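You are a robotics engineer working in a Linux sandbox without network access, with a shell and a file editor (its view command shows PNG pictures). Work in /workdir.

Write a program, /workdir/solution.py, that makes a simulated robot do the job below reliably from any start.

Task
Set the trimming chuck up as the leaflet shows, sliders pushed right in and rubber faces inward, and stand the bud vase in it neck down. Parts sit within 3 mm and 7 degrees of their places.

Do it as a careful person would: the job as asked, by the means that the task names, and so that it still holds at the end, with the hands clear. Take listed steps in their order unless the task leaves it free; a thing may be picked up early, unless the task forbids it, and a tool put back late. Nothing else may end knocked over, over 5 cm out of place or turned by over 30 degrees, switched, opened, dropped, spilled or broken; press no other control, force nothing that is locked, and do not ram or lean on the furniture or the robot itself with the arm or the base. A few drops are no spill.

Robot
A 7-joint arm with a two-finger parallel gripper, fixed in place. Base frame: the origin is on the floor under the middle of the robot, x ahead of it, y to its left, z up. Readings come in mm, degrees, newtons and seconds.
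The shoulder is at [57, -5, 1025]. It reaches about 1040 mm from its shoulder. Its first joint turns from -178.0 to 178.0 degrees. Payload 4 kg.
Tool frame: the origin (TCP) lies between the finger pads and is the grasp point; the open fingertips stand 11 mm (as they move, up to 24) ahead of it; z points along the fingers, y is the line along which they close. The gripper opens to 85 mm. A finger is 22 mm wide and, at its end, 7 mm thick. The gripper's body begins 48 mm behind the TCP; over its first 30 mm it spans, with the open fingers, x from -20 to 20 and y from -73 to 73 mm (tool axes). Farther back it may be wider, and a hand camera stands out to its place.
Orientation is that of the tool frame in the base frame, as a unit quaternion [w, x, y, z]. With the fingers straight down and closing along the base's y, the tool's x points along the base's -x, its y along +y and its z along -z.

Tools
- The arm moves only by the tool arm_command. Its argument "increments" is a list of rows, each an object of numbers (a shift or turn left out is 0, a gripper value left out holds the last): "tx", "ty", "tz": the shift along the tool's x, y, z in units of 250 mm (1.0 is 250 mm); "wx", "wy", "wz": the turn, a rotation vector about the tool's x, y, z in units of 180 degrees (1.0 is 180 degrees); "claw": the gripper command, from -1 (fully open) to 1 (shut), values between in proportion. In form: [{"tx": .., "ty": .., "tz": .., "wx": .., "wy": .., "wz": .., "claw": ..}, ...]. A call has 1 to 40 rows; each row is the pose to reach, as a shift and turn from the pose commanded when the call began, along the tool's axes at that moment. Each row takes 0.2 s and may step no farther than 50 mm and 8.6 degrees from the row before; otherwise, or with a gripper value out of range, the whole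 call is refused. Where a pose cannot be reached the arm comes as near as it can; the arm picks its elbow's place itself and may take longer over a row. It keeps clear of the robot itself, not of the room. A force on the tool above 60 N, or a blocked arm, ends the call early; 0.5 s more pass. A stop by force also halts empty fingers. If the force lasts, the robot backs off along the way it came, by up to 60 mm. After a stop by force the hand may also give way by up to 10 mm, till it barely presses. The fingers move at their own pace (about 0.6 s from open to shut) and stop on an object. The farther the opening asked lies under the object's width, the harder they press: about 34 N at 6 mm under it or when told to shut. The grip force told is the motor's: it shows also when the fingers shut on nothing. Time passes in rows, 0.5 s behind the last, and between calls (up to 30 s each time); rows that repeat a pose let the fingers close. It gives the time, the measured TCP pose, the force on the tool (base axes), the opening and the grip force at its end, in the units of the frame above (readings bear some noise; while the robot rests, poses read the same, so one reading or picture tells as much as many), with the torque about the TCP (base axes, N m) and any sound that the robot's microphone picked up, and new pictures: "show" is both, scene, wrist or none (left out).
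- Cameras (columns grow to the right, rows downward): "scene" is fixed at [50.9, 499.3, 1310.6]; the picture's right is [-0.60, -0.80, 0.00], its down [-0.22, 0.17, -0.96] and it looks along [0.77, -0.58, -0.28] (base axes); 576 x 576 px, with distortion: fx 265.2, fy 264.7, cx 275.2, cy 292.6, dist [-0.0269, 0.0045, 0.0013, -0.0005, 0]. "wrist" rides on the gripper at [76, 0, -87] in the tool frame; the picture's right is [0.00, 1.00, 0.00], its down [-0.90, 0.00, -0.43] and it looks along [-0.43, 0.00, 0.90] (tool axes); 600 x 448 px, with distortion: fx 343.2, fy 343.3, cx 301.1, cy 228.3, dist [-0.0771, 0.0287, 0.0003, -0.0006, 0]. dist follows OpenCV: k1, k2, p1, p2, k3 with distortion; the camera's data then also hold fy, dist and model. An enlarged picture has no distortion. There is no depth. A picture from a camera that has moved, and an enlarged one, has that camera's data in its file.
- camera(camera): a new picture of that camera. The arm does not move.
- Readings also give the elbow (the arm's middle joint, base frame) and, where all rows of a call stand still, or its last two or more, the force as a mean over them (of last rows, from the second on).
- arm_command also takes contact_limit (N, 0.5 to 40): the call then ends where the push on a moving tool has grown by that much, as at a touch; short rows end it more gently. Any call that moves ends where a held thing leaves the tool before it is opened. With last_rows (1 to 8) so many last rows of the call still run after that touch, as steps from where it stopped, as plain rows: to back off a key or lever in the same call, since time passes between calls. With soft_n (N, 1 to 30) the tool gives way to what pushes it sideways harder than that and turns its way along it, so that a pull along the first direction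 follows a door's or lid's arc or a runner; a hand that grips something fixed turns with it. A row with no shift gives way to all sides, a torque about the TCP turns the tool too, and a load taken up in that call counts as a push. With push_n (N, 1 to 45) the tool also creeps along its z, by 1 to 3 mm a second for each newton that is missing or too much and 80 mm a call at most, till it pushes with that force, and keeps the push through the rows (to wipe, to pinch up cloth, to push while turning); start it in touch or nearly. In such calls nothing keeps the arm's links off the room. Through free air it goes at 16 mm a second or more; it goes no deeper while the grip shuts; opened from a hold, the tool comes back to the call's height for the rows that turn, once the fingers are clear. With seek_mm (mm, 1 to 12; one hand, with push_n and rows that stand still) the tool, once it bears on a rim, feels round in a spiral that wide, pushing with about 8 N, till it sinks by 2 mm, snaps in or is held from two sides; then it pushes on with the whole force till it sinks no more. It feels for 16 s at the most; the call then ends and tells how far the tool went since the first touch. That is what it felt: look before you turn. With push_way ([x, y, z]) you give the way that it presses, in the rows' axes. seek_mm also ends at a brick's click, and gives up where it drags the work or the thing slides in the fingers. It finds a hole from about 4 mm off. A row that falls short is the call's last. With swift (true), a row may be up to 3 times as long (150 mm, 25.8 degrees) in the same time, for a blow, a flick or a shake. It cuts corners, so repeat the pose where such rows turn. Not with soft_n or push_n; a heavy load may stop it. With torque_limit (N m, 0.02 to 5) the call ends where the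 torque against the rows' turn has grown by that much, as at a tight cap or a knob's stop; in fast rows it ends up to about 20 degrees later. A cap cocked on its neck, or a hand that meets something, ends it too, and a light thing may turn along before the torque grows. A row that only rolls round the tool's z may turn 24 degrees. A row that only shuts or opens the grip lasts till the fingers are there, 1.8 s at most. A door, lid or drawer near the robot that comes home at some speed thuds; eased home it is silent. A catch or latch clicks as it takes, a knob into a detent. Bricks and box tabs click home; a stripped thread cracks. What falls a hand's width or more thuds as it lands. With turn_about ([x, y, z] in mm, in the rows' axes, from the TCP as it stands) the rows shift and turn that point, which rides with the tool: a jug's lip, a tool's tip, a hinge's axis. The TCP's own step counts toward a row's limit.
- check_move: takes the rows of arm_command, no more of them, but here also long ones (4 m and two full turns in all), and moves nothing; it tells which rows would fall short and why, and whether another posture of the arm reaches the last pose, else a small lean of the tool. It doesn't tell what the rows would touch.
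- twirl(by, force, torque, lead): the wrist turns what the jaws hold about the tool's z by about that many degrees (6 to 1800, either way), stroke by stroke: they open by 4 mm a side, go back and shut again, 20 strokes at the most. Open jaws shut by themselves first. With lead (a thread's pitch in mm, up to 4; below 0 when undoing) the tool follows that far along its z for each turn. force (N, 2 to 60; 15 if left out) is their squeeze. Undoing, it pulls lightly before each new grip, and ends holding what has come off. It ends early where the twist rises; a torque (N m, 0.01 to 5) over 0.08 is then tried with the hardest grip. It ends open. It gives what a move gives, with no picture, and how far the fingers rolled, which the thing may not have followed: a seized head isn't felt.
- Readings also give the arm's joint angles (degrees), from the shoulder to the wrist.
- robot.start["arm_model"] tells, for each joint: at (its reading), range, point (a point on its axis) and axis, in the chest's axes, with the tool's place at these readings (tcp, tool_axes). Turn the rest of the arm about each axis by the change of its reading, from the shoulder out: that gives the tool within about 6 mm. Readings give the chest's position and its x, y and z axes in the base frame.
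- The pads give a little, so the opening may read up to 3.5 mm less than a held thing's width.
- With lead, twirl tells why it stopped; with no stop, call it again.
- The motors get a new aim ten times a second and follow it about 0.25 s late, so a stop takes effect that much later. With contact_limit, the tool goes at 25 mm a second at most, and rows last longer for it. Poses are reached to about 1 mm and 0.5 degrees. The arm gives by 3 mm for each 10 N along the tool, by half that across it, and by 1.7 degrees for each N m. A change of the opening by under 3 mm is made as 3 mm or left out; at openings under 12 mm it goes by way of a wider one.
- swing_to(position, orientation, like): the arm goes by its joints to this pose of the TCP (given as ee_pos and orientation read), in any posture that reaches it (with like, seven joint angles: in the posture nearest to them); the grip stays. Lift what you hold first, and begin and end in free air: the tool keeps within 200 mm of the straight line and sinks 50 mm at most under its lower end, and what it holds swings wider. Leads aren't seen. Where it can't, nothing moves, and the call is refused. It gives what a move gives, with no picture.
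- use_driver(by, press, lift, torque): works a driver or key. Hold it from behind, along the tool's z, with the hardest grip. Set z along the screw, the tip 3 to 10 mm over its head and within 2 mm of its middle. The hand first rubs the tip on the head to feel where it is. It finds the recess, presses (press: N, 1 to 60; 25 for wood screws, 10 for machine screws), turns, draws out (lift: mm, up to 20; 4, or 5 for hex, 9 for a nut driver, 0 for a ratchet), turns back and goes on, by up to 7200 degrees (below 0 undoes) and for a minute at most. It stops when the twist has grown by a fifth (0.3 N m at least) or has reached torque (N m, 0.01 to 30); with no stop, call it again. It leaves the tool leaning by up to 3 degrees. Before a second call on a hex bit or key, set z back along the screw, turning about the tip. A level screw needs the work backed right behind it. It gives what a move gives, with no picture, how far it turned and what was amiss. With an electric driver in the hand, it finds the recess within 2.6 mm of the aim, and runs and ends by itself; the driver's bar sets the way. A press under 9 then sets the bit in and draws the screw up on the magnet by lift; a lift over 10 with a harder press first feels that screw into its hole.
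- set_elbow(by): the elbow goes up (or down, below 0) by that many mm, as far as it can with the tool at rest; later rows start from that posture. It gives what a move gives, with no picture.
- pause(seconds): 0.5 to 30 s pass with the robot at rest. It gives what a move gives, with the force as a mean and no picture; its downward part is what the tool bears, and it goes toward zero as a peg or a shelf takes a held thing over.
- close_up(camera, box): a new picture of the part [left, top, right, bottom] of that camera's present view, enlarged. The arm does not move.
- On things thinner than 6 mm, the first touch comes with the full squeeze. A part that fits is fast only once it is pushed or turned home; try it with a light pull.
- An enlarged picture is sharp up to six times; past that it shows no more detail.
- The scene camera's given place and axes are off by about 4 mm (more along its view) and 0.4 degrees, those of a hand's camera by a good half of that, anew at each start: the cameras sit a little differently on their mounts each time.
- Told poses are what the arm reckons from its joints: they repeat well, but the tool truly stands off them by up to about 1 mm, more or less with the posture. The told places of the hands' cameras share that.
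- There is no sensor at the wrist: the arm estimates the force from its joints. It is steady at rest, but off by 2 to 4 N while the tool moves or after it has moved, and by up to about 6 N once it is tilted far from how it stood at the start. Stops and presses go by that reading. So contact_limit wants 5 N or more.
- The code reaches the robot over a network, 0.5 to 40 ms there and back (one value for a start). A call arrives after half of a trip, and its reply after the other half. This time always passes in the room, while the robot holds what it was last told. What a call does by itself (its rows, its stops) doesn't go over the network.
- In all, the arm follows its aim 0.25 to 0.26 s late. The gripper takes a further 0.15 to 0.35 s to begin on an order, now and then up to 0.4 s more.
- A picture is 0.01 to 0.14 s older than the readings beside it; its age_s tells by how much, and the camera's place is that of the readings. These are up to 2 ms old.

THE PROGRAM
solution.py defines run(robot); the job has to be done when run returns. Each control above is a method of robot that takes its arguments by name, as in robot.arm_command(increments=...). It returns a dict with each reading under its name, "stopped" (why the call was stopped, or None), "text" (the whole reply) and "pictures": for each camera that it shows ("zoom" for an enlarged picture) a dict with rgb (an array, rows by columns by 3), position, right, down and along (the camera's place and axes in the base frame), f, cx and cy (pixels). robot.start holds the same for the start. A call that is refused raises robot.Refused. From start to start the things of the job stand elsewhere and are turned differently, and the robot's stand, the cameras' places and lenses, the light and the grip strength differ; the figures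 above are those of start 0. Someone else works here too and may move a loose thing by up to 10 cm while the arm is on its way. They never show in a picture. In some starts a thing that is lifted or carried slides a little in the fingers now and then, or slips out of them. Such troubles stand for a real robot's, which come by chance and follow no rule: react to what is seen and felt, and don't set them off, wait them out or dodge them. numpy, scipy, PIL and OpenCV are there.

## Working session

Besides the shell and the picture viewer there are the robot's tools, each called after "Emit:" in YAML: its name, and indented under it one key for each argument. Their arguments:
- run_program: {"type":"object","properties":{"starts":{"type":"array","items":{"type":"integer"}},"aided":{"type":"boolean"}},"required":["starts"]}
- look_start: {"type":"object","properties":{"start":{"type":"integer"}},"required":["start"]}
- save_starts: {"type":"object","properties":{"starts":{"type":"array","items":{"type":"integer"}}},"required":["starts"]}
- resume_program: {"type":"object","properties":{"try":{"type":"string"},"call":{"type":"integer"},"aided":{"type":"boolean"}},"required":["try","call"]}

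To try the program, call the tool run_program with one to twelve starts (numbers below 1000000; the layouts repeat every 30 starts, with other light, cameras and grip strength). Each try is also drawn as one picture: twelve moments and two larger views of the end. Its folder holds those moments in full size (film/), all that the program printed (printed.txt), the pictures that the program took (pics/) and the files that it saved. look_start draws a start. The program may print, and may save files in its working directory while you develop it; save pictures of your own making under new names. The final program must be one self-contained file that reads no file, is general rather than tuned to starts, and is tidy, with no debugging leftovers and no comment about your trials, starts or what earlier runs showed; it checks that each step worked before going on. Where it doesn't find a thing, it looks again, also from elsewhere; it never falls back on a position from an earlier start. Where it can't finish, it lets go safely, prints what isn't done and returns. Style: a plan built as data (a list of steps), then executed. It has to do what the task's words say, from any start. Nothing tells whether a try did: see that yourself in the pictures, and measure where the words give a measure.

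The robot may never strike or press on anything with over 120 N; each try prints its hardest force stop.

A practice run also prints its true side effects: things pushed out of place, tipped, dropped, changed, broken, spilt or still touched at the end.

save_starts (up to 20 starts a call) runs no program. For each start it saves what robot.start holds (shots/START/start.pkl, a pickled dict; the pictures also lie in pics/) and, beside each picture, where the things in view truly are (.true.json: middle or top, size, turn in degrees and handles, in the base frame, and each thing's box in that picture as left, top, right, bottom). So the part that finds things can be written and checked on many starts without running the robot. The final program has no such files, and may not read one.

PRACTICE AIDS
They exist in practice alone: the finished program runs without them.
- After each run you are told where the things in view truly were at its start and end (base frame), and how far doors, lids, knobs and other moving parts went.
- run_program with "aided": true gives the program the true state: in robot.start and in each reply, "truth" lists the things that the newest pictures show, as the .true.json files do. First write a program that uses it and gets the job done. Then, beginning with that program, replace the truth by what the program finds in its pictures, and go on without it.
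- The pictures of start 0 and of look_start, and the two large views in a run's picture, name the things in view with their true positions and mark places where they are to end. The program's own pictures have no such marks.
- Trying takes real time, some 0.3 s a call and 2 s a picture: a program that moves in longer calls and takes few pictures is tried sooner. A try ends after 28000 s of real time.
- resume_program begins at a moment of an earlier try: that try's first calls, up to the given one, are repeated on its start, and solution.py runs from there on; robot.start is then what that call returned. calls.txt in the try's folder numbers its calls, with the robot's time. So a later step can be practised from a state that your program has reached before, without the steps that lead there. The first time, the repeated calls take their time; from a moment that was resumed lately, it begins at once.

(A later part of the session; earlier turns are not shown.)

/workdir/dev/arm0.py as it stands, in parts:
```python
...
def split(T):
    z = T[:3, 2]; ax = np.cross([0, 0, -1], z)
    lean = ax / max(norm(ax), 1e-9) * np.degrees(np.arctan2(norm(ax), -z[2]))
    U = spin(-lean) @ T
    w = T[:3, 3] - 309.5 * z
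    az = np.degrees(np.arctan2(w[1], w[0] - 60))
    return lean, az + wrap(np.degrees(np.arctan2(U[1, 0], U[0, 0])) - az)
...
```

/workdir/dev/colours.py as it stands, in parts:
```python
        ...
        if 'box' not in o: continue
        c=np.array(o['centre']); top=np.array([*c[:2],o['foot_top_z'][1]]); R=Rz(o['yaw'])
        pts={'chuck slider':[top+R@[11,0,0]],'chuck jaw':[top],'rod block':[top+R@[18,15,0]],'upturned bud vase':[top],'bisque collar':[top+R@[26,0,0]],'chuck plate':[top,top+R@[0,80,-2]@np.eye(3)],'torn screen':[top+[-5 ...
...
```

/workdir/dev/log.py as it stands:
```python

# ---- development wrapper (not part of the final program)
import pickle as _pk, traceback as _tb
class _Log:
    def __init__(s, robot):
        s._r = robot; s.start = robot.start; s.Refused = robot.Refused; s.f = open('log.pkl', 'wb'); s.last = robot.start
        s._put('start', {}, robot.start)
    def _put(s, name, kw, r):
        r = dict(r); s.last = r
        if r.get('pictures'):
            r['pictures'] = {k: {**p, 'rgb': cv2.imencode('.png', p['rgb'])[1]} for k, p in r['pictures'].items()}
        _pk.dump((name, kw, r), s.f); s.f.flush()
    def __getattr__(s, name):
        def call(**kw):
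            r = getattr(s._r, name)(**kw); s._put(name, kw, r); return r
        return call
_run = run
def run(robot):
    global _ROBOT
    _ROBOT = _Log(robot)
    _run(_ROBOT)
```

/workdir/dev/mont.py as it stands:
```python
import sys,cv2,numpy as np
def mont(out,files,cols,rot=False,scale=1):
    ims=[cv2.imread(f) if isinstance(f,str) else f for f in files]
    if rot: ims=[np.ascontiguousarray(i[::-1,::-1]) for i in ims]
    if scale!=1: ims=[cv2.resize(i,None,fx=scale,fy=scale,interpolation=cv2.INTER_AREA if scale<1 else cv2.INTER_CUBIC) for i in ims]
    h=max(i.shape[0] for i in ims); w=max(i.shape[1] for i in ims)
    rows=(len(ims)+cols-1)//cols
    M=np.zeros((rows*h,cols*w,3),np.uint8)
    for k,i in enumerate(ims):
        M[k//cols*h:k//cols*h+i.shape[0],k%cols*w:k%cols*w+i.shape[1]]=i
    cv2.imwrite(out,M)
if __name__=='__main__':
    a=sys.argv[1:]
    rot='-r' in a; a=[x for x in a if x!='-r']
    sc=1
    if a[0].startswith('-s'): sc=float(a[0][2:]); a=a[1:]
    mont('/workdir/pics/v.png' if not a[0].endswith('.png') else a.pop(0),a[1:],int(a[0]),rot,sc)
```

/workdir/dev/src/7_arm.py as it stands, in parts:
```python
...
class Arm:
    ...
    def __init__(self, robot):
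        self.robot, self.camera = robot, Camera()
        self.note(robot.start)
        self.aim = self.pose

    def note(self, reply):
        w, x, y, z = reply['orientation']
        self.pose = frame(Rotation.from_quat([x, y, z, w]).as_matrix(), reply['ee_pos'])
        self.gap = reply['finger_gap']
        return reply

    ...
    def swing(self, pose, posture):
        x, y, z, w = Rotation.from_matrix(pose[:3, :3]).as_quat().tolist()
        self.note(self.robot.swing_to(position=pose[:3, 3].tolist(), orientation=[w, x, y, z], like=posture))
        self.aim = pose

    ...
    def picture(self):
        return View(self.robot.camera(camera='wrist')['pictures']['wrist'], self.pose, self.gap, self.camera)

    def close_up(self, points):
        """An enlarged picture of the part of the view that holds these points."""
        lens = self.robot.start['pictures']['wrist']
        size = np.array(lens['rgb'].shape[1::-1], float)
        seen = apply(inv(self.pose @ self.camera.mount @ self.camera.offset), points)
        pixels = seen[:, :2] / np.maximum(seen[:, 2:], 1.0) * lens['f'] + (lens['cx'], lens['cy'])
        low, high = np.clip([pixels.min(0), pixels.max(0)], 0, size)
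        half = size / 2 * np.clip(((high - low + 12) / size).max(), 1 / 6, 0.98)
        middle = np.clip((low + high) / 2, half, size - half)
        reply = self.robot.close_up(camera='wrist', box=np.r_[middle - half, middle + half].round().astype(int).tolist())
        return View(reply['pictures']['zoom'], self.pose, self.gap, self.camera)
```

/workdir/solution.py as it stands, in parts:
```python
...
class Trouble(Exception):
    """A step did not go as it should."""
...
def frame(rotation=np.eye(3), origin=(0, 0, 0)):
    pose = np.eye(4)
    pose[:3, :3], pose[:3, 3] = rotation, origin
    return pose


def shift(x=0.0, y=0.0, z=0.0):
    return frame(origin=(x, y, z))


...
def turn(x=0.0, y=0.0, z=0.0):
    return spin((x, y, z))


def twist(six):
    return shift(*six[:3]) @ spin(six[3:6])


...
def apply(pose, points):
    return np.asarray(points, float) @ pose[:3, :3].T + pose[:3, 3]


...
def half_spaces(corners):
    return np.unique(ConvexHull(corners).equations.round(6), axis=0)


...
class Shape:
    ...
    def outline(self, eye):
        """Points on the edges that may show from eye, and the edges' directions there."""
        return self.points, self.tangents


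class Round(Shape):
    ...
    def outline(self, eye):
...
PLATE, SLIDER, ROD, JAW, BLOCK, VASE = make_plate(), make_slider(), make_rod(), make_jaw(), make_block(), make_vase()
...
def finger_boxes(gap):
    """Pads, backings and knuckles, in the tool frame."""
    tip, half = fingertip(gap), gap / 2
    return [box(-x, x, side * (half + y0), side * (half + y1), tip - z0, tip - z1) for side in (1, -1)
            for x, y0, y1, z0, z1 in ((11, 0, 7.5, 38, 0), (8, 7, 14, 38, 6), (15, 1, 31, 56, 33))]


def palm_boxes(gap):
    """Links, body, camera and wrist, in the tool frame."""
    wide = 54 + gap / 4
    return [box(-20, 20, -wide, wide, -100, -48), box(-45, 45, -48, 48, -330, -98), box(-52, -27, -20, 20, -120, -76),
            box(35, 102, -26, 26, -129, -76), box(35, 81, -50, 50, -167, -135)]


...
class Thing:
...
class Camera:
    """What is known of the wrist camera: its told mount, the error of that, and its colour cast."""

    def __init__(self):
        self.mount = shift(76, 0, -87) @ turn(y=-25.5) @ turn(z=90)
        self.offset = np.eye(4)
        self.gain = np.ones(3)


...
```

Emit:
run_program:
  starts: [31,36,37,45,46,48,49,50,53,58,89,60]
  aided: true

```text
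start 31: the program ran to its end; ended at 32 s after 22 calls; force stops 0; side effects: none; picture: runs/014_start31/film.png
truly, at the start (base frame, mm): chuck plate middle [534.0, 78.0, 753.0], turned -87.0 degrees; chuck slider middle [489.0, 317.0, 758.0], turned -157.0 degrees; square rod middle [493.0, -149.0, 781.0], turned -118.0 degrees; chuck jaw middle [421.0, 285.0, 754.0], turned -131.0 degrees; chuck slider middle [620.0, 257.0, 758.0], turned -144.0 degrees; square rod middle [476.0, -181.0, 781.0], turned -118.0 degrees; chuck jaw middle [547.0, 267.0, 754.0], turned 105.0 degrees; chuck slider middle [680.0, 236.0, 758.0], turned 175.0 degrees; square rod middle [459.0, -212.0, 781.0], turned -118.0 degrees; chuck jaw middle [720.0, 322.0, 754.0], turned -56.0 degrees; upturned bud vase middle [675.0, -153.0, 793.0], turned 56.0 degrees; red thumb nut middle [510.0, -415.0, 876.0], turned -90.0 degrees; brush bridge middle [510.0, -500.0, 853.0], turned -90.0 degrees; rod block middle [476.0, -181.0, 752.0], turned -118.0 degrees; new screen middle [510.0, -500.0, 827.0], turned -90.0 degrees; red thumb nut middle [510.0, -585.0, 876.0], turned -90.0 degrees
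truly, at the end (base frame, mm): chuck plate middle [534.0, 78.0, 753.0], turned -87.0 degrees; chuck slider middle [489.0, 317.0, 758.0], turned -157.0 degrees; square rod middle [493.0, -149.0, 781.0], turned -118.0 degrees; chuck jaw middle [421.0, 285.0, 754.0], turned -131.0 degrees; chuck slider middle [620.0, 257.0, 758.0], turned -144.0 degrees; square rod middle [476.0, -181.0, 781.0], turned -118.0 degrees; chuck jaw middle [547.0, 267.0, 754.0], turned 105.0 degrees; chuck slider middle [680.0, 236.0, 758.0], turned 175.0 degrees; square rod middle [459.0, -212.0, 781.0], turned -118.0 degrees; chuck jaw middle [720.0, 322.0, 754.0], turned -56.0 degrees; upturned bud vase middle [675.0, -153.0, 793.0], turned 56.0 degrees; bisque collar middle [595.0, -140.0, 755.0], turned -90.0 degrees; leaflet middle [825.0, 55.0, 873.0], turned -90.0 degrees; rod block middle [476.0, -181.0, 752.0], turned -118.0 degrees

start 36: the program ran to its end; ended at 33 s after 22 calls; force stops 0; side effects: none; picture: runs/014_start36/film.png
truly, at the start (base frame, mm): chuck plate middle [570.0, 55.0, 753.0], turned -90.0 degrees; chuck slider middle [362.0, 247.0, 758.0], turned -154.0 degrees; square rod middle [500.0, -119.0, 781.0], turned -113.0 degrees; chuck jaw middle [588.0, 284.0, 754.0], turned 11.0 degrees; chuck slider middle [390.0, 115.0, 758.0], turned -18.0 degrees; square rod middle [486.0, -152.0, 781.0], turned -113.0 degrees; chuck jaw middle [688.0, 258.0, 754.0], turned -4.0 degrees; chuck slider middle [557.0, 213.0, 758.0], turned 1.0 degrees; square rod middle [472.0, -185.0, 781.0], turned -113.0 degrees; chuck jaw middle [684.0, 336.0, 754.0], turned -68.0 degrees; upturned bud vase middle [709.0, -163.0, 793.0], turned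 -95.0 degrees; red thumb nut middle [510.0, -415.0, 876.0], turned -90.0 degrees; rod block middle [486.0, -152.0, 752.0], turned -113.0 degrees; torn screen middle [600.0, -320.0, 760.0], turned -90.0 degrees; brush bridge middle [510.0, -500.0, 853.0], turned -90.0 degrees; bisque collar middle [595.0, -140.0, 755.0], turned -90.0 degrees
truly, at the end (base frame, mm): chuck plate middle [570.0, 55.0, 753.0], turned -90.0 degrees; chuck slider middle [362.0, 247.0, 758.0], turned -154.0 degrees; square rod middle [500.0, -119.0, 781.0], turned -113.0 degrees; chuck jaw middle [588.0, 284.0, 754.0], turned 11.0 degrees; chuck slider middle [390.0, 115.0, 758.0], turned -18.0 degrees; square rod middle [486.0, -152.0, 781.0], turned -113.0 degrees; chuck jaw middle [688.0, 258.0, 754.0], turned -4.0 degrees; chuck slider middle [557.0, 213.0, 758.0], turned 1.0 degrees; square rod middle [472.0, -185.0, 781.0], turned -113.0 degrees; chuck jaw middle [684.0, 336.0, 754.0], turned -68.0 degrees; upturned bud vase middle [709.0, -163.0, 793.0], turned -95.0 degrees; bisque collar middle [595.0, -140.0, 755.0], turned -90.0 degrees; leaflet middle [832.0, 115.0, 873.0], turned -90.0 degrees; rod block middle [486.0, -152.0, 752.0], turned -113.0 degrees

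start 37: the program ran to its end; ended at 33 s after 22 calls; force stops 0; side effects: none; picture: runs/014_start37/film.png
truly, at the start (base frame, mm): chuck plate middle [586.0, 211.0, 753.0], turned -178.0 degrees; chuck slider middle [366.0, 378.0, 758.0], turned 96.0 degrees; square rod middle [478.0, 43.0, 781.0], turned -101.0 degrees; chuck jaw middle [417.0, 444.0, 754.0], turned 145.0 degrees; chuck slider middle [587.0, 455.0, 758.0], turned 104.0 degrees; square rod middle [471.0, 8.0, 781.0], turned -101.0 degrees; chuck jaw middle [488.0, 410.0, 754.0], turned 111.0 degrees; chuck slider middle [572.0, 381.0, 758.0], turned -22.0 degrees; square rod middle [465.0, -27.0, 781.0], turned -101.0 degrees; chuck jaw middle [634.0, 398.0, 754.0], turned 11.0 degrees; upturned bud vase middle [597.0, 12.0, 799.0], turned -118.0 degrees; red thumb nut middle [510.0, -265.0, 876.0], turned -90.0 degrees; rod block middle [471.0, 8.0, 752.0], turned -101.0 degrees; brush bridge middle [510.0, -350.0, 853.0], turned -90.0 degrees; new screen middle [510.0, -350.0, 827.0], turned -90.0 degrees; torn screen middle [600.0, -170.0, 760.0], turned -90.0 degrees
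truly, at the end (base frame, mm): chuck plate middle [586.0, 211.0, 753.0], turned -178.0 degrees; chuck slider middle [366.0, 378.0, 758.0], turned 96.0 degrees; square rod middle [478.0, 43.0, 781.0], turned -101.0 degrees; chuck jaw middle [417.0, 444.0, 754.0], turned 145.0 degrees; chuck slider middle [587.0, 455.0, 758.0], turned 104.0 degrees; square rod middle [471.0, 8.0, 781.0], turned -101.0 degrees; chuck jaw middle [488.0, 410.0, 754.0], turned 111.0 degrees; chuck slider middle [572.0, 381.0, 758.0], turned -22.0 degrees; square rod middle [465.0, -27.0, 781.0], turned -101.0 degrees; chuck jaw middle [634.0, 398.0, 754.0], turned 11.0 degrees; upturned bud vase middle [597.0, 12.0, 799.0], turned -118.0 degrees; leaflet middle [828.0, 139.0, 873.0], turned -88.0 degrees; bisque collar middle [597.0, 12.0, 755.0], turned -118.0 degrees; rod block middle [471.0, 8.0, 752.0], turned -101.0 degrees

start 45: the program ran to its end; ended at 32 s after 22 calls; force stops 0; side effects: none; picture: runs/014_start45/film.png
truly, at the start (base frame, mm): chuck plate middle [665.0, 157.0, 753.0], turned -4.0 degrees; chuck slider middle [606.0, 415.0, 758.0], turned -163.0 degrees; square rod middle [488.0, -19.0, 781.0], turned -78.0 degrees; chuck jaw middle [460.0, 193.0, 754.0], turned 160.0 degrees; chuck slider middle [593.0, 344.0, 758.0], turned -10.0 degrees; square rod middle [496.0, -54.0, 781.0], turned -78.0 degrees; chuck jaw middle [765.0, 317.0, 754.0], turned 92.0 degrees; chuck slider middle [711.0, 406.0, 758.0], turned 25.0 degrees; square rod middle [503.0, -89.0, 781.0], turned -78.0 degrees; chuck jaw middle [537.0, 369.0, 754.0], turned 168.0 degrees; upturned bud vase middle [660.0, -44.0, 799.0], turned -93.0 degrees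; red thumb nut middle [610.0, -315.0, 876.0], turned -90.0 degrees; rod block middle [496.0, -54.0, 752.0], turned -78.0 degrees; brush bridge middle [610.0, -400.0, 853.0], turned -90.0 degrees; new screen middle [610.0, -400.0, 827.0], turned -90.0 degrees; bisque collar middle [660.0, -44.0, 755.0], turned -93.0 degrees
truly, at the end (base frame, mm): chuck plate middle [665.0, 157.0, 753.0], turned -4.0 degrees; chuck slider middle [606.0, 415.0, 758.0], turned -163.0 degrees; square rod middle [488.0, -19.0, 781.0], turned -78.0 degrees; chuck jaw middle [460.0, 193.0, 754.0], turned 160.0 degrees; chuck slider middle [593.0, 344.0, 758.0], turned -10.0 degrees; square rod middle [496.0, -54.0, 781.0], turned -78.0 degrees; chuck jaw middle [765.0, 317.0, 754.0], turned 92.0 degrees; chuck slider middle [711.0, 406.0, 758.0], turned 25.0 degrees; square rod middle [503.0, -89.0, 781.0], turned -78.0 degrees; chuck jaw middle [537.0, 369.0, 754.0], turned 168.0 degrees; upturned bud vase middle [660.0, -44.0, 799.0], turned -93.0 degrees; leaflet middle [925.0, 155.0, 873.0], turned -90.0 degrees; bisque collar middle [660.0, -44.0, 755.0], turned -93.0 degrees; rod block middle [496.0, -54.0, 752.0], turned -78.0 degrees

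start 46: the program ran to its end; ended at 32 s after 22 calls; force stops 0; side effects: none; picture: runs/014_start46/film.png
truly, at the start (base frame, mm): chuck plate middle [720.0, 205.0, 753.0], turned -90.0 degrees; chuck slider middle [532.0, 299.0, 758.0], turned -63.0 degrees; square rod middle [550.0, 101.0, 781.0], turned -80.0 degrees; chuck jaw middle [557.0, 227.0, 754.0], turned 148.0 degrees; chuck slider middle [598.0, 394.0, 758.0], turned 13.0 degrees; square rod middle [556.0, 66.0, 781.0], turned -80.0 degrees; chuck jaw middle [548.0, 171.0, 754.0], turned -140.0 degrees; chuck slider middle [819.0, 363.0, 758.0], turned -21.0 degrees; square rod middle [563.0, 30.0, 781.0], turned -80.0 degrees; chuck jaw middle [799.0, 424.0, 754.0], turned -82.0 degrees; upturned bud vase middle [779.0, -52.0, 793.0], turned -142.0 degrees; red thumb nut middle [660.0, -265.0, 876.0], turned -90.0 degrees; brush bridge middle [660.0, -350.0, 853.0], turned -90.0 degrees; new screen middle [660.0, -350.0, 827.0], turned -90.0 degrees; red thumb nut middle [660.0, -435.0, 876.0], turned -90.0 degrees; strainer stand middle [660.0, -350.0, 811.0], turned -90.0 degrees
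truly, at the end (base frame, mm): chuck plate middle [720.0, 205.0, 753.0], turned -90.0 degrees; chuck slider middle [532.0, 299.0, 758.0], turned -63.0 degrees; square rod middle [550.0, 101.0, 781.0], turned -80.0 degrees; chuck jaw middle [557.0, 227.0, 754.0], turned 148.0 degrees; chuck slider middle [598.0, 394.0, 758.0], turned 13.0 degrees; square rod middle [556.0, 66.0, 781.0], turned -80.0 degrees; chuck jaw middle [548.0, 171.0, 754.0], turned -140.0 degrees; chuck slider middle [819.0, 363.0, 758.0], turned -21.0 degrees; square rod middle [563.0, 30.0, 781.0], turned -80.0 degrees; chuck jaw middle [799.0, 424.0, 754.0], turned -82.0 degrees; upturned bud vase middle [779.0, -52.0, 793.0], turned -142.0 degrees; bisque collar middle [745.0, 10.0, 755.0], turned -90.0 degrees; leaflet middle [966.0, 213.0, 873.0], turned -91.0 degrees; rod block middle [556.0, 66.0, 752.0], turned -80.0 degrees; torn screen middle [750.0, -170.0, 760.0], turned -90.0 degrees

start 48: the program ran to its end; ended at 31 s after 22 calls; force stops 0; side effects: none; picture: runs/014_start48/film.png
truly, at the start (base frame, mm): chuck plate middle [623.0, 161.0, 753.0], turned -85.0 degrees; chuck slider middle [477.0, 345.0, 758.0], turned -169.0 degrees; square rod middle [434.0, 93.0, 781.0], turned -83.0 degrees; chuck jaw middle [431.0, 407.0, 754.0], turned 31.0 degrees; chuck slider middle [567.0, 333.0, 758.0], turned 1.0 degrees; square rod middle [438.0, 57.0, 781.0], turned -83.0 degrees; chuck jaw middle [581.0, 398.0, 754.0], turned 89.0 degrees; chuck slider middle [697.0, 320.0, 758.0], turned -10.0 degrees; square rod middle [443.0, 22.0, 781.0], turned -83.0 degrees; chuck jaw middle [653.0, 402.0, 754.0], turned 55.0 degrees; upturned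 bud vase middle [725.0, -65.0, 793.0], turned 136.0 degrees; rod block middle [438.0, 57.0, 752.0], turned -83.0 degrees
truly, at the end (base frame, mm): chuck plate middle [623.0, 161.0, 753.0], turned -85.0 degrees; chuck slider middle [477.0, 345.0, 758.0], turned -169.0 degrees; square rod middle [434.0, 93.0, 781.0], turned -83.0 degrees; chuck jaw middle [431.0, 407.0, 754.0], turned 31.0 degrees; chuck slider middle [567.0, 333.0, 758.0], turned 1.0 degrees; square rod middle [438.0, 57.0, 781.0], turned -83.0 degrees; chuck jaw middle [581.0, 398.0, 754.0], turned 89.0 degrees; chuck slider middle [697.0, 320.0, 758.0], turned -10.0 degrees; square rod middle [443.0, 22.0, 781.0], turned -83.0 degrees; chuck jaw middle [653.0, 402.0, 754.0], turned 55.0 degrees; upturned bud vase middle [725.0, -65.0, 793.0], turned 136.0 degrees; leaflet middle [879.0, 151.0, 873.0], turned -90.0 degrees; bisque collar middle [645.0, -40.0, 755.0], turned -90.0 degrees; rod block middle [438.0, 57.0, 752.0], turned -83.0 degrees

start 49: the program ran to its end; ended at 33 s after 22 calls; force stops 0; side effects: none; picture: runs/014_start49/film.png
truly, at the start (base frame, mm): chuck plate middle [558.0, 3.0, 753.0], turned -88.0 degrees; chuck slider middle [394.0, 55.0, 758.0], turned -162.0 degrees; square rod middle [440.0, -172.0, 781.0], turned -112.0 degrees; chuck jaw middle [386.0, 233.0, 754.0], turned 150.0 degrees; chuck slider middle [634.0, 185.0, 758.0], turned -90.0 degrees; square rod middle [426.0, -206.0, 781.0], turned -112.0 degrees; chuck jaw middle [460.0, 237.0, 754.0], turned 99.0 degrees; chuck slider middle [535.0, 177.0, 758.0], turned 16.0 degrees; square rod middle [412.0, -239.0, 781.0], turned -112.0 degrees; chuck jaw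 middle [629.0, 251.0, 754.0], turned -112.0 degrees; upturned bud vase middle [565.0, -212.0, 793.0], turned -118.0 degrees; rod block middle [426.0, -206.0, 752.0], turned -112.0 degrees; bisque collar middle [528.0, -171.0, 755.0], turned -90.0 degrees; red thumb nut middle [510.0, -465.0, 876.0], turned -90.0 degrees; torn screen middle [600.0, -370.0, 760.0], turned -90.0 degrees
truly, at the end (base frame, mm): chuck plate middle [558.0, 3.0, 753.0], turned -88.0 degrees; chuck slider middle [394.0, 55.0, 758.0], turned -162.0 degrees; square rod middle [440.0, -172.0, 781.0], turned -112.0 degrees; chuck jaw middle [386.0, 233.0, 754.0], turned 150.0 degrees; chuck slider middle [634.0, 185.0, 758.0], turned -90.0 degrees; square rod middle [426.0, -206.0, 781.0], turned -112.0 degrees; chuck jaw middle [460.0, 237.0, 754.0], turned 99.0 degrees; chuck slider middle [535.0, 177.0, 758.0], turned 16.0 degrees; square rod middle [412.0, -239.0, 781.0], turned -112.0 degrees; chuck jaw middle [629.0, 251.0, 754.0], turned -112.0 degrees; upturned bud vase middle [565.0, -212.0, 793.0], turned -118.0 degrees; bisque collar middle [528.0, -171.0, 755.0], turned -90.0 degrees; leaflet middle [827.0, 32.0, 873.0], turned -92.0 degrees; rod block middle [426.0, -206.0, 752.0], turned -112.0 degrees

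start 50: the program ran to its end; ended at 32 s after 22 calls; force stops 0; side effects: none; picture: runs/014_start50/film.png
truly, at the start (base frame, mm): chuck plate middle [502.0, 103.0, 753.0], turned 92.0 degrees; chuck slider middle [456.0, 293.0, 758.0], turned -3.0 degrees; square rod middle [443.0, -83.0, 781.0], turned -55.0 degrees; chuck jaw middle [441.0, 345.0, 754.0], turned -19.0 degrees; chuck slider middle [528.0, 281.0, 758.0], turned -9.0 degrees; square rod middle [464.0, -113.0, 781.0], turned -55.0 degrees; chuck jaw middle [544.0, 354.0, 754.0], turned -105.0 degrees; chuck slider middle [658.0, 237.0, 758.0], turned -78.0 degrees; square rod middle [484.0, -142.0, 781.0], turned -55.0 degrees; chuck jaw middle [377.0, 289.0, 754.0], turned 50.0 degrees; upturned bud vase middle [653.0, -159.0, 793.0], turned 105.0 degrees
truly, at the end (base frame, mm): chuck plate middle [502.0, 103.0, 753.0], turned 92.0 degrees; chuck slider middle [456.0, 293.0, 758.0], turned -3.0 degrees; square rod middle [443.0, -83.0, 781.0], turned -55.0 degrees; chuck jaw middle [441.0, 345.0, 754.0], turned -19.0 degrees; chuck slider middle [528.0, 281.0, 758.0], turned -9.0 degrees; square rod middle [464.0, -113.0, 781.0], turned -55.0 degrees; chuck jaw middle [544.0, 354.0, 754.0], turned -105.0 degrees; chuck slider middle [658.0, 237.0, 758.0], turned -78.0 degrees; square rod middle [484.0, -142.0, 781.0], turned -55.0 degrees; chuck jaw middle [377.0, 289.0, 754.0], turned 50.0 degrees; upturned bud vase middle [653.0, -159.0, 793.0], turned 105.0 degrees; rod block middle [464.0, -113.0, 752.0], turned -55.0 degrees; bisque collar middle [637.0, -106.0, 755.0], turned -79.0 degrees; leaflet middle [828.0, 105.0, 873.0], turned -90.0 degrees

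start 53: the program ran to its end; ended at 32 s after 22 calls; force stops 0; side effects: none; picture: runs/014_start53/film.png
truly, at the start (base frame, mm): chuck plate middle [670.0, 5.0, 753.0], turned -90.0 degrees; chuck slider middle [503.0, 27.0, 758.0], turned 53.0 degrees; square rod middle [521.0, -178.0, 781.0], turned -86.0 degrees; chuck jaw middle [507.0, 253.0, 754.0], turned -38.0 degrees; chuck slider middle [488.0, 96.0, 758.0], turned 95.0 degrees; square rod middle [524.0, -214.0, 781.0], turned -86.0 degrees; chuck jaw middle [602.0, 187.0, 754.0], turned -118.0 degrees; chuck slider middle [698.0, 175.0, 758.0], turned -129.0 degrees; square rod middle [526.0, -250.0, 781.0], turned -86.0 degrees; chuck jaw middle [758.0, 169.0, 754.0], turned -78.0 degrees; upturned bud vase middle [767.0, -177.0, 793.0], turned -113.0 degrees; rod block middle [524.0, -214.0, 752.0], turned -86.0 degrees; bisque collar middle [695.0, -190.0, 755.0], turned -90.0 degrees; leaflet middle [925.0, 14.0, 873.0], turned -89.0 degrees
truly, at the end (base frame, mm): chuck plate middle [670.0, 5.0, 753.0], turned -90.0 degrees; chuck slider middle [503.0, 27.0, 758.0], turned 53.0 degrees; square rod middle [521.0, -178.0, 781.0], turned -86.0 degrees; chuck jaw middle [507.0, 253.0, 754.0], turned -38.0 degrees; chuck slider middle [488.0, 96.0, 758.0], turned 95.0 degrees; square rod middle [524.0, -214.0, 781.0], turned -86.0 degrees; chuck jaw middle [602.0, 187.0, 754.0], turned -118.0 degrees; chuck slider middle [698.0, 175.0, 758.0], turned -129.0 degrees; square rod middle [526.0, -250.0, 781.0], turned -86.0 degrees; chuck jaw middle [758.0, 169.0, 754.0], turned -78.0 degrees; upturned bud vase middle [767.0, -177.0, 793.0], turned -113.0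 degrees; leaflet middle [925.0, 14.0, 873.0], turned -89.0 degrees; bisque collar middle [695.0, -190.0, 755.0], turned -90.0 degrees; rod block middle [524.0, -214.0, 752.0], turned -86.0 degrees

start 58: the program ran to its end; ended at 31 s after 22 calls; force stops 0; side effects: none; picture: runs/014_start58/film.png
truly, at the start (base frame, mm): chuck plate middle [670.0, 155.0, 753.0], turned -90.0 degrees; chuck slider middle [577.0, 384.0, 758.0], turned -154.0 degrees; square rod middle [519.0, -16.0, 781.0], turned -56.0 degrees; chuck jaw middle [856.0, 409.0, 754.0], turned -132.0 degrees; chuck slider middle [514.0, 265.0, 758.0], turned -143.0 degrees; square rod middle [539.0, -46.0, 781.0], turned -56.0 degrees; chuck jaw middle [667.0, 329.0, 754.0], turned 57.0 degrees; chuck slider middle [645.0, 402.0, 758.0], turned 149.0 degrees; square rod middle [559.0, -76.0, 781.0], turned -56.0 degrees; chuck jaw middle [600.0, 309.0, 754.0], turned 29.0 degrees; upturned bud vase middle [778.0, -39.0, 793.0], turned 27.0 degrees; red thumb nut middle [610.0, -315.0, 876.0], turned -90.0 degrees; rod block middle [539.0, -46.0, 752.0], turned -56.0 degrees; brush bridge middle [610.0, -400.0, 853.0], turned -90.0 degrees; torn screen middle [700.0, -220.0, 760.0], turned -90.0 degrees; new screen middle [610.0, -400.0, 827.0], turned -90.0 degrees
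truly, at the end (base frame, mm): chuck plate middle [670.0, 155.0, 753.0], turned -90.0 degrees; chuck slider middle [577.0, 384.0, 758.0], turned -154.0 degrees; square rod middle [519.0, -16.0, 781.0], turned -56.0 degrees; chuck jaw middle [856.0, 409.0, 754.0], turned -132.0 degrees; chuck slider middle [514.0, 265.0, 758.0], turned -143.0 degrees; square rod middle [539.0, -46.0, 781.0], turned -56.0 degrees; chuck jaw middle [667.0, 329.0, 754.0], turned 57.0 degrees; chuck slider middle [645.0, 402.0, 758.0], turned 149.0 degrees; square rod middle [559.0, -76.0, 781.0], turned -56.0 degrees; chuck jaw middle [600.0, 309.0, 754.0], turned 29.0 degrees; upturned bud vase middle [778.0, -39.0, 793.0], turned 27.0 degrees; leaflet middle [933.0, 139.0, 873.0], turned -89.0 degrees; bisque collar middle [695.0, -40.0, 755.0], turned -90.0 degrees; rod block middle [539.0, -46.0, 752.0], turned -56.0 degrees

start 89: the program ran to its end; ended at 32 s after 22 calls; force stops 0; side effects: none; picture: runs/014_start89/film.png
truly, at the start (base frame, mm): chuck plate middle [513.0, 239.0, 753.0], turned -42.0 degrees; chuck slider middle [313.0, 354.0, 758.0], turned -135.0 degrees; square rod middle [532.0, 8.0, 781.0], turned -28.0 degrees; chuck jaw middle [237.0, 322.0, 754.0], turned -75.0 degrees; chuck slider middle [443.0, 464.0, 758.0], turned 17.0 degrees; square rod middle [564.0, -9.0, 781.0], turned -28.0 degrees; chuck jaw middle [374.0, 493.0, 754.0], turned 19.0 degrees; chuck slider middle [376.0, 377.0, 758.0], turned -143.0 degrees; square rod middle [596.0, -26.0, 781.0], turned -28.0 degrees; chuck jaw middle [545.0, 523.0, 754.0], turned 178.0 degrees; upturned bud vase middle [711.0, 149.0, 793.0], turned -90.0 degrees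; rod block middle [564.0, -9.0, 752.0], turned -28.0 degrees; bisque collar middle [668.0, 118.0, 755.0], turned -19.0 degrees; red thumb nut middle [831.0, -110.0, 876.0], turned -45.0 degrees; torn screen middle [827.0, 21.0, 760.0], turned -45.0 degrees; leaflet middle [769.0, 384.0, 873.0], turned -50.0 degrees
truly, at the end (base frame, mm): chuck plate middle [513.0, 239.0, 753.0], turned -42.0 degrees; chuck slider middle [313.0, 354.0, 758.0], turned -135.0 degrees; square rod middle [532.0, 8.0, 781.0], turned -28.0 degrees; chuck jaw middle [237.0, 322.0, 754.0], turned -75.0 degrees; chuck slider middle [443.0, 464.0, 758.0], turned 17.0 degrees; square rod middle [564.0, -9.0, 781.0], turned -28.0 degrees; chuck jaw middle [374.0, 493.0, 754.0], turned 19.0 degrees; chuck slider middle [376.0, 377.0, 758.0], turned -143.0 degrees; square rod middle [596.0, -26.0, 781.0], turned -28.0 degrees; chuck jaw middle [545.0, 523.0, 754.0], turned 178.0 degrees; upturned bud vase middle [711.0, 149.0, 793.0], turned -90.0 degrees; bisque collar middle [668.0, 118.0, 755.0], turned -19.0 degrees; leaflet middle [769.0, 384.0, 873.0], turned -50.0 degrees; rod block middle [564.0, -9.0, 752.0], turned -28.0 degrees

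start 60: the program ran to its end; ended at 31 s after 22 calls; force stops 0; side effects: none; picture: runs/014_start60/film.png
truly, at the start (base frame, mm): chuck plate middle [720.0, 105.0, 753.0], turned -90.0 degrees; chuck slider middle [648.0, 336.0, 758.0], turned 144.0 degrees; square rod middle [578.0, -98.0, 781.0], turned -80.0 degrees; chuck jaw middle [571.0, 280.0, 754.0], turned 166.0 degrees; chuck slider middle [627.0, 279.0, 758.0], turned -1.0 degrees; square rod middle [585.0, -133.0, 781.0], turned -80.0 degrees; chuck jaw middle [727.0, 342.0, 754.0], turned 91.0 degrees; chuck slider middle [800.0, 269.0, 758.0], turned 52.0 degrees; square rod middle [591.0, -169.0, 781.0], turned -80.0 degrees; chuck jaw middle [556.0, 94.0, 754.0], turned -78.0 degrees; upturned bud vase middle [731.0, -119.0, 793.0], turned -54.0 degrees
truly, at the end (base frame, mm): chuck plate middle [720.0, 105.0, 753.0], turned -90.0 degrees; chuck slider middle [648.0, 336.0, 758.0], turned 144.0 degrees; square rod middle [578.0, -98.0, 781.0], turned -80.0 degrees; chuck jaw middle [571.0, 280.0, 754.0], turned 166.0 degrees; chuck slider middle [627.0, 279.0, 758.0], turned -1.0 degrees; square rod middle [585.0, -133.0, 781.0], turned -80.0 degrees; chuck jaw middle [727.0, 342.0, 754.0], turned 91.0 degrees; chuck slider middle [800.0, 269.0, 758.0], turned 52.0 degrees; square rod middle [591.0, -169.0, 781.0], turned -80.0 degrees; chuck jaw middle [556.0, 94.0, 754.0], turned -78.0 degrees; upturned bud vase middle [731.0, -119.0, 793.0], turned -54.0 degrees; bisque collar middle [696.0, -73.0, 755.0], turned -85.0 degrees; leaflet middle [971.0, 56.0, 873.0], turned -87.0 degrees; rod block middle [585.0, -133.0, 752.0], turned -80.0 degrees
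```

```bash
cd /workdir/dev/src
cat > 3_vision.py <<'EOF'
# --------------------------------------------------------------------------------------- vision

TABLE_COLOUR = np.array([135, 175, 135], np.float32)


def picture_pose(picture):
    axes = np.column_stack([picture['right'], picture['down'], picture['along']])
    return frame(Rotation.from_matrix(axes).as_matrix(), picture['position'])


def hidden(eye, points, solids):
    """Which points lie behind one of the convex solids, as seen from eye."""
    result = np.zeros(len(points), bool)
    for planes in solids:
        start, rate = planes[:, :3] @ eye + planes[:, 3] + 0.25, (points - eye) @ planes[:, :3].T
        crossing = -start / np.where(rate == 0, 1e-12, rate)
        enters, leaves = np.where(rate < 0, crossing, 0).max(1), np.where(rate >= 0, crossing, 1).min(1)
        result |= np.maximum(enters, 0) < np.minimum(leaves, 1)
    return result


def fill(image, pixels, value):
    """Paints the convex hull of some points."""
    cv2.fillConvexPoly(image, cv2.convexHull(np.clip(pixels * 16, -1e5, 1e5).round().astype(np.int32)), value, shift=4)


def disc(radius):
    return cv2.getStructuringElement(cv2.MORPH_ELLIPSE, (2 * round(radius) + 1,) * 2)


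class Camera:
    """What is known of the wrist camera: its told mount, the error of that, and its colour cast."""

    def __init__(self, mount):
        self.mount, self.offset, self.gain = mount, np.eye(4), np.ones(3, np.float32)

    def balance(self, views):
        """Takes the green table top as the measure of colour and brightness."""
        pixels = np.vstack([view.rgb[::4, ::4].reshape(-1, 3) for view in views])
        hue, saturation, value = cv2.cvtColor(pixels[None], cv2.COLOR_RGB2HSV)[0].T
        green = pixels[(hue > 70) & (hue < 170) & (saturation > 0.1) & (value > 60)]
        if len(green) < 500:
            raise Trouble('the table is not in sight')
        self.gain = TABLE_COLOUR / np.median(green, axis=0)


class View:
    """One wrist picture, freed of distortion, with the hand's pose and opening at that time."""

    def __init__(self, picture, tool, gap, camera):
        self.focal = np.array([picture['f'], picture.get('fy', picture['f'])], float)
        self.centre = np.array([picture['cx'], picture['cy']], float)
        rgb = np.ascontiguousarray(picture['rgb'])
        if 'dist' in picture:
            lens = np.vstack([np.c_[np.diag(self.focal), self.centre], (0, 0, 1)])
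            rgb = cv2.undistort(rgb, lens, np.array(picture['dist'], float))
        self.rgb = cv2.GaussianBlur(rgb.astype(np.float32), (0, 0), 0.7)
        self.size = np.array(rgb.shape[1::-1])
        self.told, self.tool, self.gap, self.camera = picture_pose(picture), tool, gap, camera

    @property
    def pose(self):
        return self.told @ self.camera.offset

    def project(self, points):
        """The pixels of points, and how many mm a pixel spans there."""
        pose = self.pose
        seen = (points - pose[:3, 3]) @ pose[:3, :3]
        depth = np.maximum(seen[:, 2], 1.0)
        return seen[:, :2] / depth[:, None] * self.focal + self.centre, depth / self.focal[0]

    @cached_property
    def masks(self):
        rgb = cv2.GaussianBlur(self.rgb, (0, 0), 0.7) * self.camera.gain
        hue, saturation, value = cv2.split(cv2.cvtColor(rgb, cv2.COLOR_RGB2HSV))
        red, green, blue = cv2.split(rgb)
        table = (green - np.maximum(red, blue) > 0.115 * green) & (saturation < 0.5) & (value > 35)
        return {'green': table,
                'blue': (hue > 195) & (hue < 240) & (saturation > 0.45) & (value > 35),
                'orange': (hue > 8) & (hue < 39) & (saturation > 0.42) & (value > 60),
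                'wood': (hue > 39) & (hue < 68) & (saturation > 0.3) & (saturation < 0.66) & (value > 70),
                'clay': (hue > 52) & (hue < 105) & (saturation > 0.1) & (saturation < 0.34) & (value > 60) & ~table,
                'paper': (saturation < 0.16) & (value > 120) & (red < 1.03 * green) & ~table,
                'dark': value < 62}

    @cached_property
    def hand(self):
        return [half_spaces(corners) for corners in finger_boxes(self.gap) + palm_boxes(self.gap)[:1]]

    @cached_property
    def open(self):
        """The pixels that the hand leaves free."""
        free = np.ones(self.rgb.shape[:2], np.uint8)
        for corners in finger_boxes(self.gap) + palm_boxes(self.gap)[:1]:
            fill(free, self.project(apply(self.tool, corners))[0], 0)
        return cv2.erode(free, disc(3)) > 0

    def cover(self, things):
        """The pixels that these things take up."""
        image = np.zeros(self.rgb.shape[:2], np.uint8)
        for thing in things:
            for corners, _ in thing.shape.pieces:
                fill(image, self.project(apply(thing.pose, corners))[0], 1)
        return image

    def visible(self, shape, pose, others):
        """The edge points of a shape that this picture can show, and the edges' directions there."""
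        eye = self.pose[:3, 3]
        points, tangents = shape.outline(apply(inv(pose), eye))
        pixels, _ = self.project(apply(pose, points))
        keep = np.flatnonzero(((pixels > 4) & (pixels < self.size - 5)).all(1))
        for place, solids in [(pose, shape.solids), (self.tool, self.hand)] + [(o.pose, o.shape.solids) for o in others]:
            into = inv(place)
            keep = keep[~hidden(apply(into, eye), apply(into @ pose, points[keep]), solids)]
        return points[keep], tangents[keep]

    def edges_near(self, points, tangents, reach):
        """For each point the best edge within reach mm: its pixel, its normal and its strength."""
        pixels, scale = self.project(points)
        along = self.project(points + 0.5 * tangents)[0] - pixels
        along /= np.maximum(norm(along, axis=1, keepdims=True), 1e-9)
        normal = along[:, ::-1] * (1, -1)
        span = int(np.clip(round(reach / np.median(scale)), 2, 30))
        steps = np.arange(-span - 1, span + 1.01, 0.5)
        profile = 0
        for side in range(-2, 3):
            line = ((pixels + side * along)[:, None] + normal[:, None] * steps[:, None]).astype(np.float32)
            profile = profile + cv2.remap(self.rgb, line, None, cv2.INTER_CUBIC, borderMode=cv2.BORDER_REPLICATE) / 5
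        slope, steps = norm(profile[:, 2:] - profile[:, :-2], axis=2), steps[1:-1]
        peak = (slope[:, 1:-1] >= slope[:, :-2]) & (slope[:, 1:-1] > slope[:, 2:])
        merit = peak * np.minimum(slope[:, 1:-1], 30) * np.exp(-0.5 * (steps[1:-1] / span) ** 2)
        best = merit.argmax(1) + 1
        before, top, after = (slope[np.arange(len(best)), best + k] for k in (-1, 0, 1))
        offset = steps[best] + np.clip(0.25 * (before - after) / np.minimum(before - 2 * top + after, -1e-6), -0.5, 0.5)
        return pixels + normal * offset[:, None], normal, top * (merit.max(1) > 0)


def support(views, shape, pose, others=()):
    """The share of a shape's visible outline along which the pictures do show an edge."""
    hits, count = 0, 0
    for view in views:
        points, tangents = view.visible(shape, pose, others)
        if len(points):
            points = apply(pose, points)
            found, _, strength = view.edges_near(points, tangents @ pose[:3, :3].T, 0.8)
            pixels, scale = view.project(points)
            hits += (np.clip((strength - 2) / 5, 0, 1) * (norm(found - pixels, axis=1) < np.maximum(1, 0.6 / scale))).sum()
            count += len(points)
    return hits / max(count, 15)


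def align(views, shape, placed, spread, reaches, others=()):
    """Finds the numbers x for which the shape at placed(x, view's index) best meets the edges seen.

    spread tells how far from zero each number is likely to be; reaches are the search widths, in mm.
    """
    spread = np.asarray(spread, float)
    x = np.zeros(len(spread))
    for reach in reaches:
        matches = []
        for k, view in enumerate(views):
            pose = placed(x, k)
            points, tangents = view.visible(shape, pose, others)
            if len(points):
                found, normal, strength = view.edges_near(apply(pose, points), tangents @ pose[:3, :3].T, reach)
                scale, sure = view.project(apply(pose, points))[1], strength > 4
                weight = scale / np.maximum(0.5, scale)
                matches.append((k, points[sure], found[sure], (normal * weight[:, None])[sure], weight[sure], scale[sure]))
        if not matches:
            break

        def misses(x):
            return np.concatenate([((views[k].project(apply(placed(x, k), points))[0] - found) * normal).sum(1)
                                   for k, points, found, normal, _, _ in matches])

        tolerance = np.concatenate([weight * np.maximum(0.5, reach / 4 / scale) for *_, weight, scale in matches])
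        for _ in range(2):
            miss = misses(x)
            slopes = np.column_stack([(misses(x + nudge) - miss) / 1e-3 for nudge in 1e-3 * np.eye(len(x))])
            step = np.zeros(len(x))
            for _ in range(4):
                trust = 1 / (1 + ((miss + slopes @ step) / tolerance) ** 2)
                step = -np.linalg.solve(slopes.T @ (slopes * trust[:, None]) + np.diag(spread ** -2.0),
                                        slopes.T @ (trust * miss) + x / spread ** 2)
            x = x + step
    return x


ON_TOP = (20, 20, 0.01, 0.01, 0.01, 20)        # the spread of a thing that stands on a known level


def refine(views, thing, reaches, others=(), spread=ON_TOP, axes=np.eye(4)):
    """The thing as fitted to the edges seen; it may shift along and turn about the given axes."""
    pivot = frame(axes[:3, :3], thing.middle)
    rest = inv(pivot) @ thing.pose
    x = align(views, thing.shape, lambda x, _: pivot @ twist(x) @ rest, spread, reaches, others)
    return Thing(thing.shape, pivot @ twist(x) @ rest)


def overlap(views, thing, ignored=None):
    """How well the thing's silhouette agrees with the patches of its colours, from 0 to 1."""
    shared, joint = 0, 0
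    pieces = [(apply(thing.pose, corners), colour) for corners, colour in thing.shape.pieces]
    for k, view in enumerate(views):
        eye = view.pose[:3, 3]
        drawn = [(*view.project(corners), colour) for corners, colour in
                 sorted(pieces, key=lambda piece: -norm(piece[0].mean(0) - eye))]
        pixels, band = np.vstack([pixels for pixels, _, _ in drawn]), max(2.0, 5 / drawn[0][1][0])
        low = np.clip(pixels.min(0) - band, 0, view.size).astype(int)
        high = np.clip(pixels.max(0) + band + 1, 0, view.size).astype(int)
        if (high - low).min() < 4:
            continue
        window = np.s_[low[1]:high[1], low[0]:high[0]]
        labels = np.zeros((high - low)[::-1], np.uint8)
        for pixels, _, colour in drawn:
            fill(labels, pixels - low, 1 if colour == thing.shape.colour else 2)
        free = view.open[window] if ignored is None else view.open[window] & ~ignored[k][window]
        own = view.masks[thing.shape.colour][window]
        near = cv2.dilate(labels, np.ones((2 * int(band) + 1,) * 2, np.uint8)) > 0
        shared += np.count_nonzero(free & np.where(labels == 1, own, (labels == 2) & view.masks['dark'][window]))
        joint += np.count_nonzero(free & ((labels > 0) | (own & near)))
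    return shared / max(joint, 200)


EOF
sed -i 's/self.robot, self.camera = robot, Camera()/self.robot = robot/; s/^        self.aim = self.pose\n\n    def note//' 7_arm.py
python3 - <<'EOF'
s=open('7_arm.py').read()
s=s.replace("""        self.note(robot.start)
        self.aim = self.pose
""","""        self.note(robot.start)
        self.aim = self.pose
        self.camera = Camera(inv(self.pose) @ picture_pose(robot.start['pictures']['wrist']))
""")
open('7_arm.py','w').write(s)
EOF
cd ..
cat > build.py <<'EOF'
import glob,sys,os
D=os.path.dirname(os.path.abspath(__file__))
def source(): return ''.join(open(f).read() for f in sorted(glob.glob(D+'/src/[1-9]_*.py'))).rstrip()+'\n'
if __name__=='__main__':
    s=source()
    if 'final' not in sys.argv: s+=open(D+'/log.py').read()
    open(D+'/../solution.py','w').write(s); print(len(s.split('\n')),'lines')
EOF
cat > t.py <<'EOF'
import sys,os,pickle,glob,time
sys.path.insert(0,os.path.dirname(os.path.abspath(__file__)))
import build
open('/workdir/dev/sol.py','w').write(build.source())
from sol import *
import sol
from mont import mont
np.set_printoptions(suppress=True,linewidth=200,precision=2,legacy='1.25')
def readlog(d):
    L=[]
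    with open(d+'/log.pkl','rb') as f:
        while True:
            try: n,kw,r=pickle.load(f)
            except (EOFError,pickle.UnpicklingError): break
            for p in (r.get('pictures') or {}).values(): p['rgb']=cv2.imdecode(p['rgb'],1)
            L.append((n,kw,r))
    return L
def tool(r):
    w,x,y,z=r['orientation']; return frame(Rotation.from_quat([x,y,z,w]).as_matrix(),r['ee_pos'])
NAMES={'chuck plate':PLATE,'chuck slider':SLIDER,'square rod':ROD,'chuck jaw':JAW,'rod block':BLOCK,'upturned bud vase':VASE}
def true_things(T):
    out=[]
    for o in T:
        s=NAMES.get(o['name'])
        if s: out.append(Thing(s,shift(*o['centre'][:2],o['foot_top_z'][0])@turn(z=o['yaw']+(30 if s is PLATE else 0))))
    return out
def load(d):
    L=readlog(d); r=L[0][2]; cam=Camera(inv(tool(r))@picture_pose(r['pictures']['wrist'])); V=[]; truth={}; last=r
    for i,(n,kw,r) in enumerate(L):
        if 'ee_pos' in r: last=r
        for o in r.get('truth') or []: truth[(o['name'],*(np.array(o['centre'])//1))]=o
        if n in('camera','close_up'):
            v=View(r['pictures']['wrist' if n=='camera' else 'zoom'],tool(last),last['finger_gap'],cam); v.call=i; v.zoom=n=='close_up'; v.truth=r.get('truth'); V.append(v)
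    T=[]
    for o in truth.values():
        if not any(q['name']==o['name'] and norm(np.subtract(q['centre'],o['centre']))<4 for q in T): T.append(o)
    return V,cam,T
def bgr(v): return np.clip(v.rgb[:,:,::-1],0,255).astype(np.uint8).copy()
def draw(v,things,im=None,col=(255,0,255),sc=1):
    im=cv2.resize(bgr(v),None,fx=sc,fy=sc,interpolation=cv2.INTER_CUBIC) if im is None else im
    for t in things:
        P,_=v.visible(t.shape,t.pose,[o for o in things if o is not t])
        for u in v.project(apply(t.pose,P))[0]:
            u=(u+.5)*sc-.5; cv2.circle(im,(int(round(u[0])),int(round(u[1]))),0 if sc==1 and not v.zoom else 1,col,-1)
    return im
def maskim(v):
    im=np.full(v.rgb.shape,90,np.uint8)
    for k,c in dict(dark=(0,0,0),green=(0,150,0),paper=(255,255,255),clay=(255,255,0),wood=(0,255,255),orange=(0,100,255),blue=(255,0,0)).items(): im[v.masks[k]]=c
    im[~v.open]=im[~v.open]//2+np.array([100,0,100],np.uint8)
    return im
SURV=sorted(glob.glob('/workdir/runs/014_*'))
EOF
cat > t1.py <<'EOF'
from t import *
ims=[]
for d in SURV:
    V,cam,T=load(d); cam.balance(V[:6]); ims.append(maskim(V[2]))
mont('/workdir/pics/a.png',ims,4,rot=True,scale=.8)
EOF
python3 t1.py
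```

```text
(no output)
```

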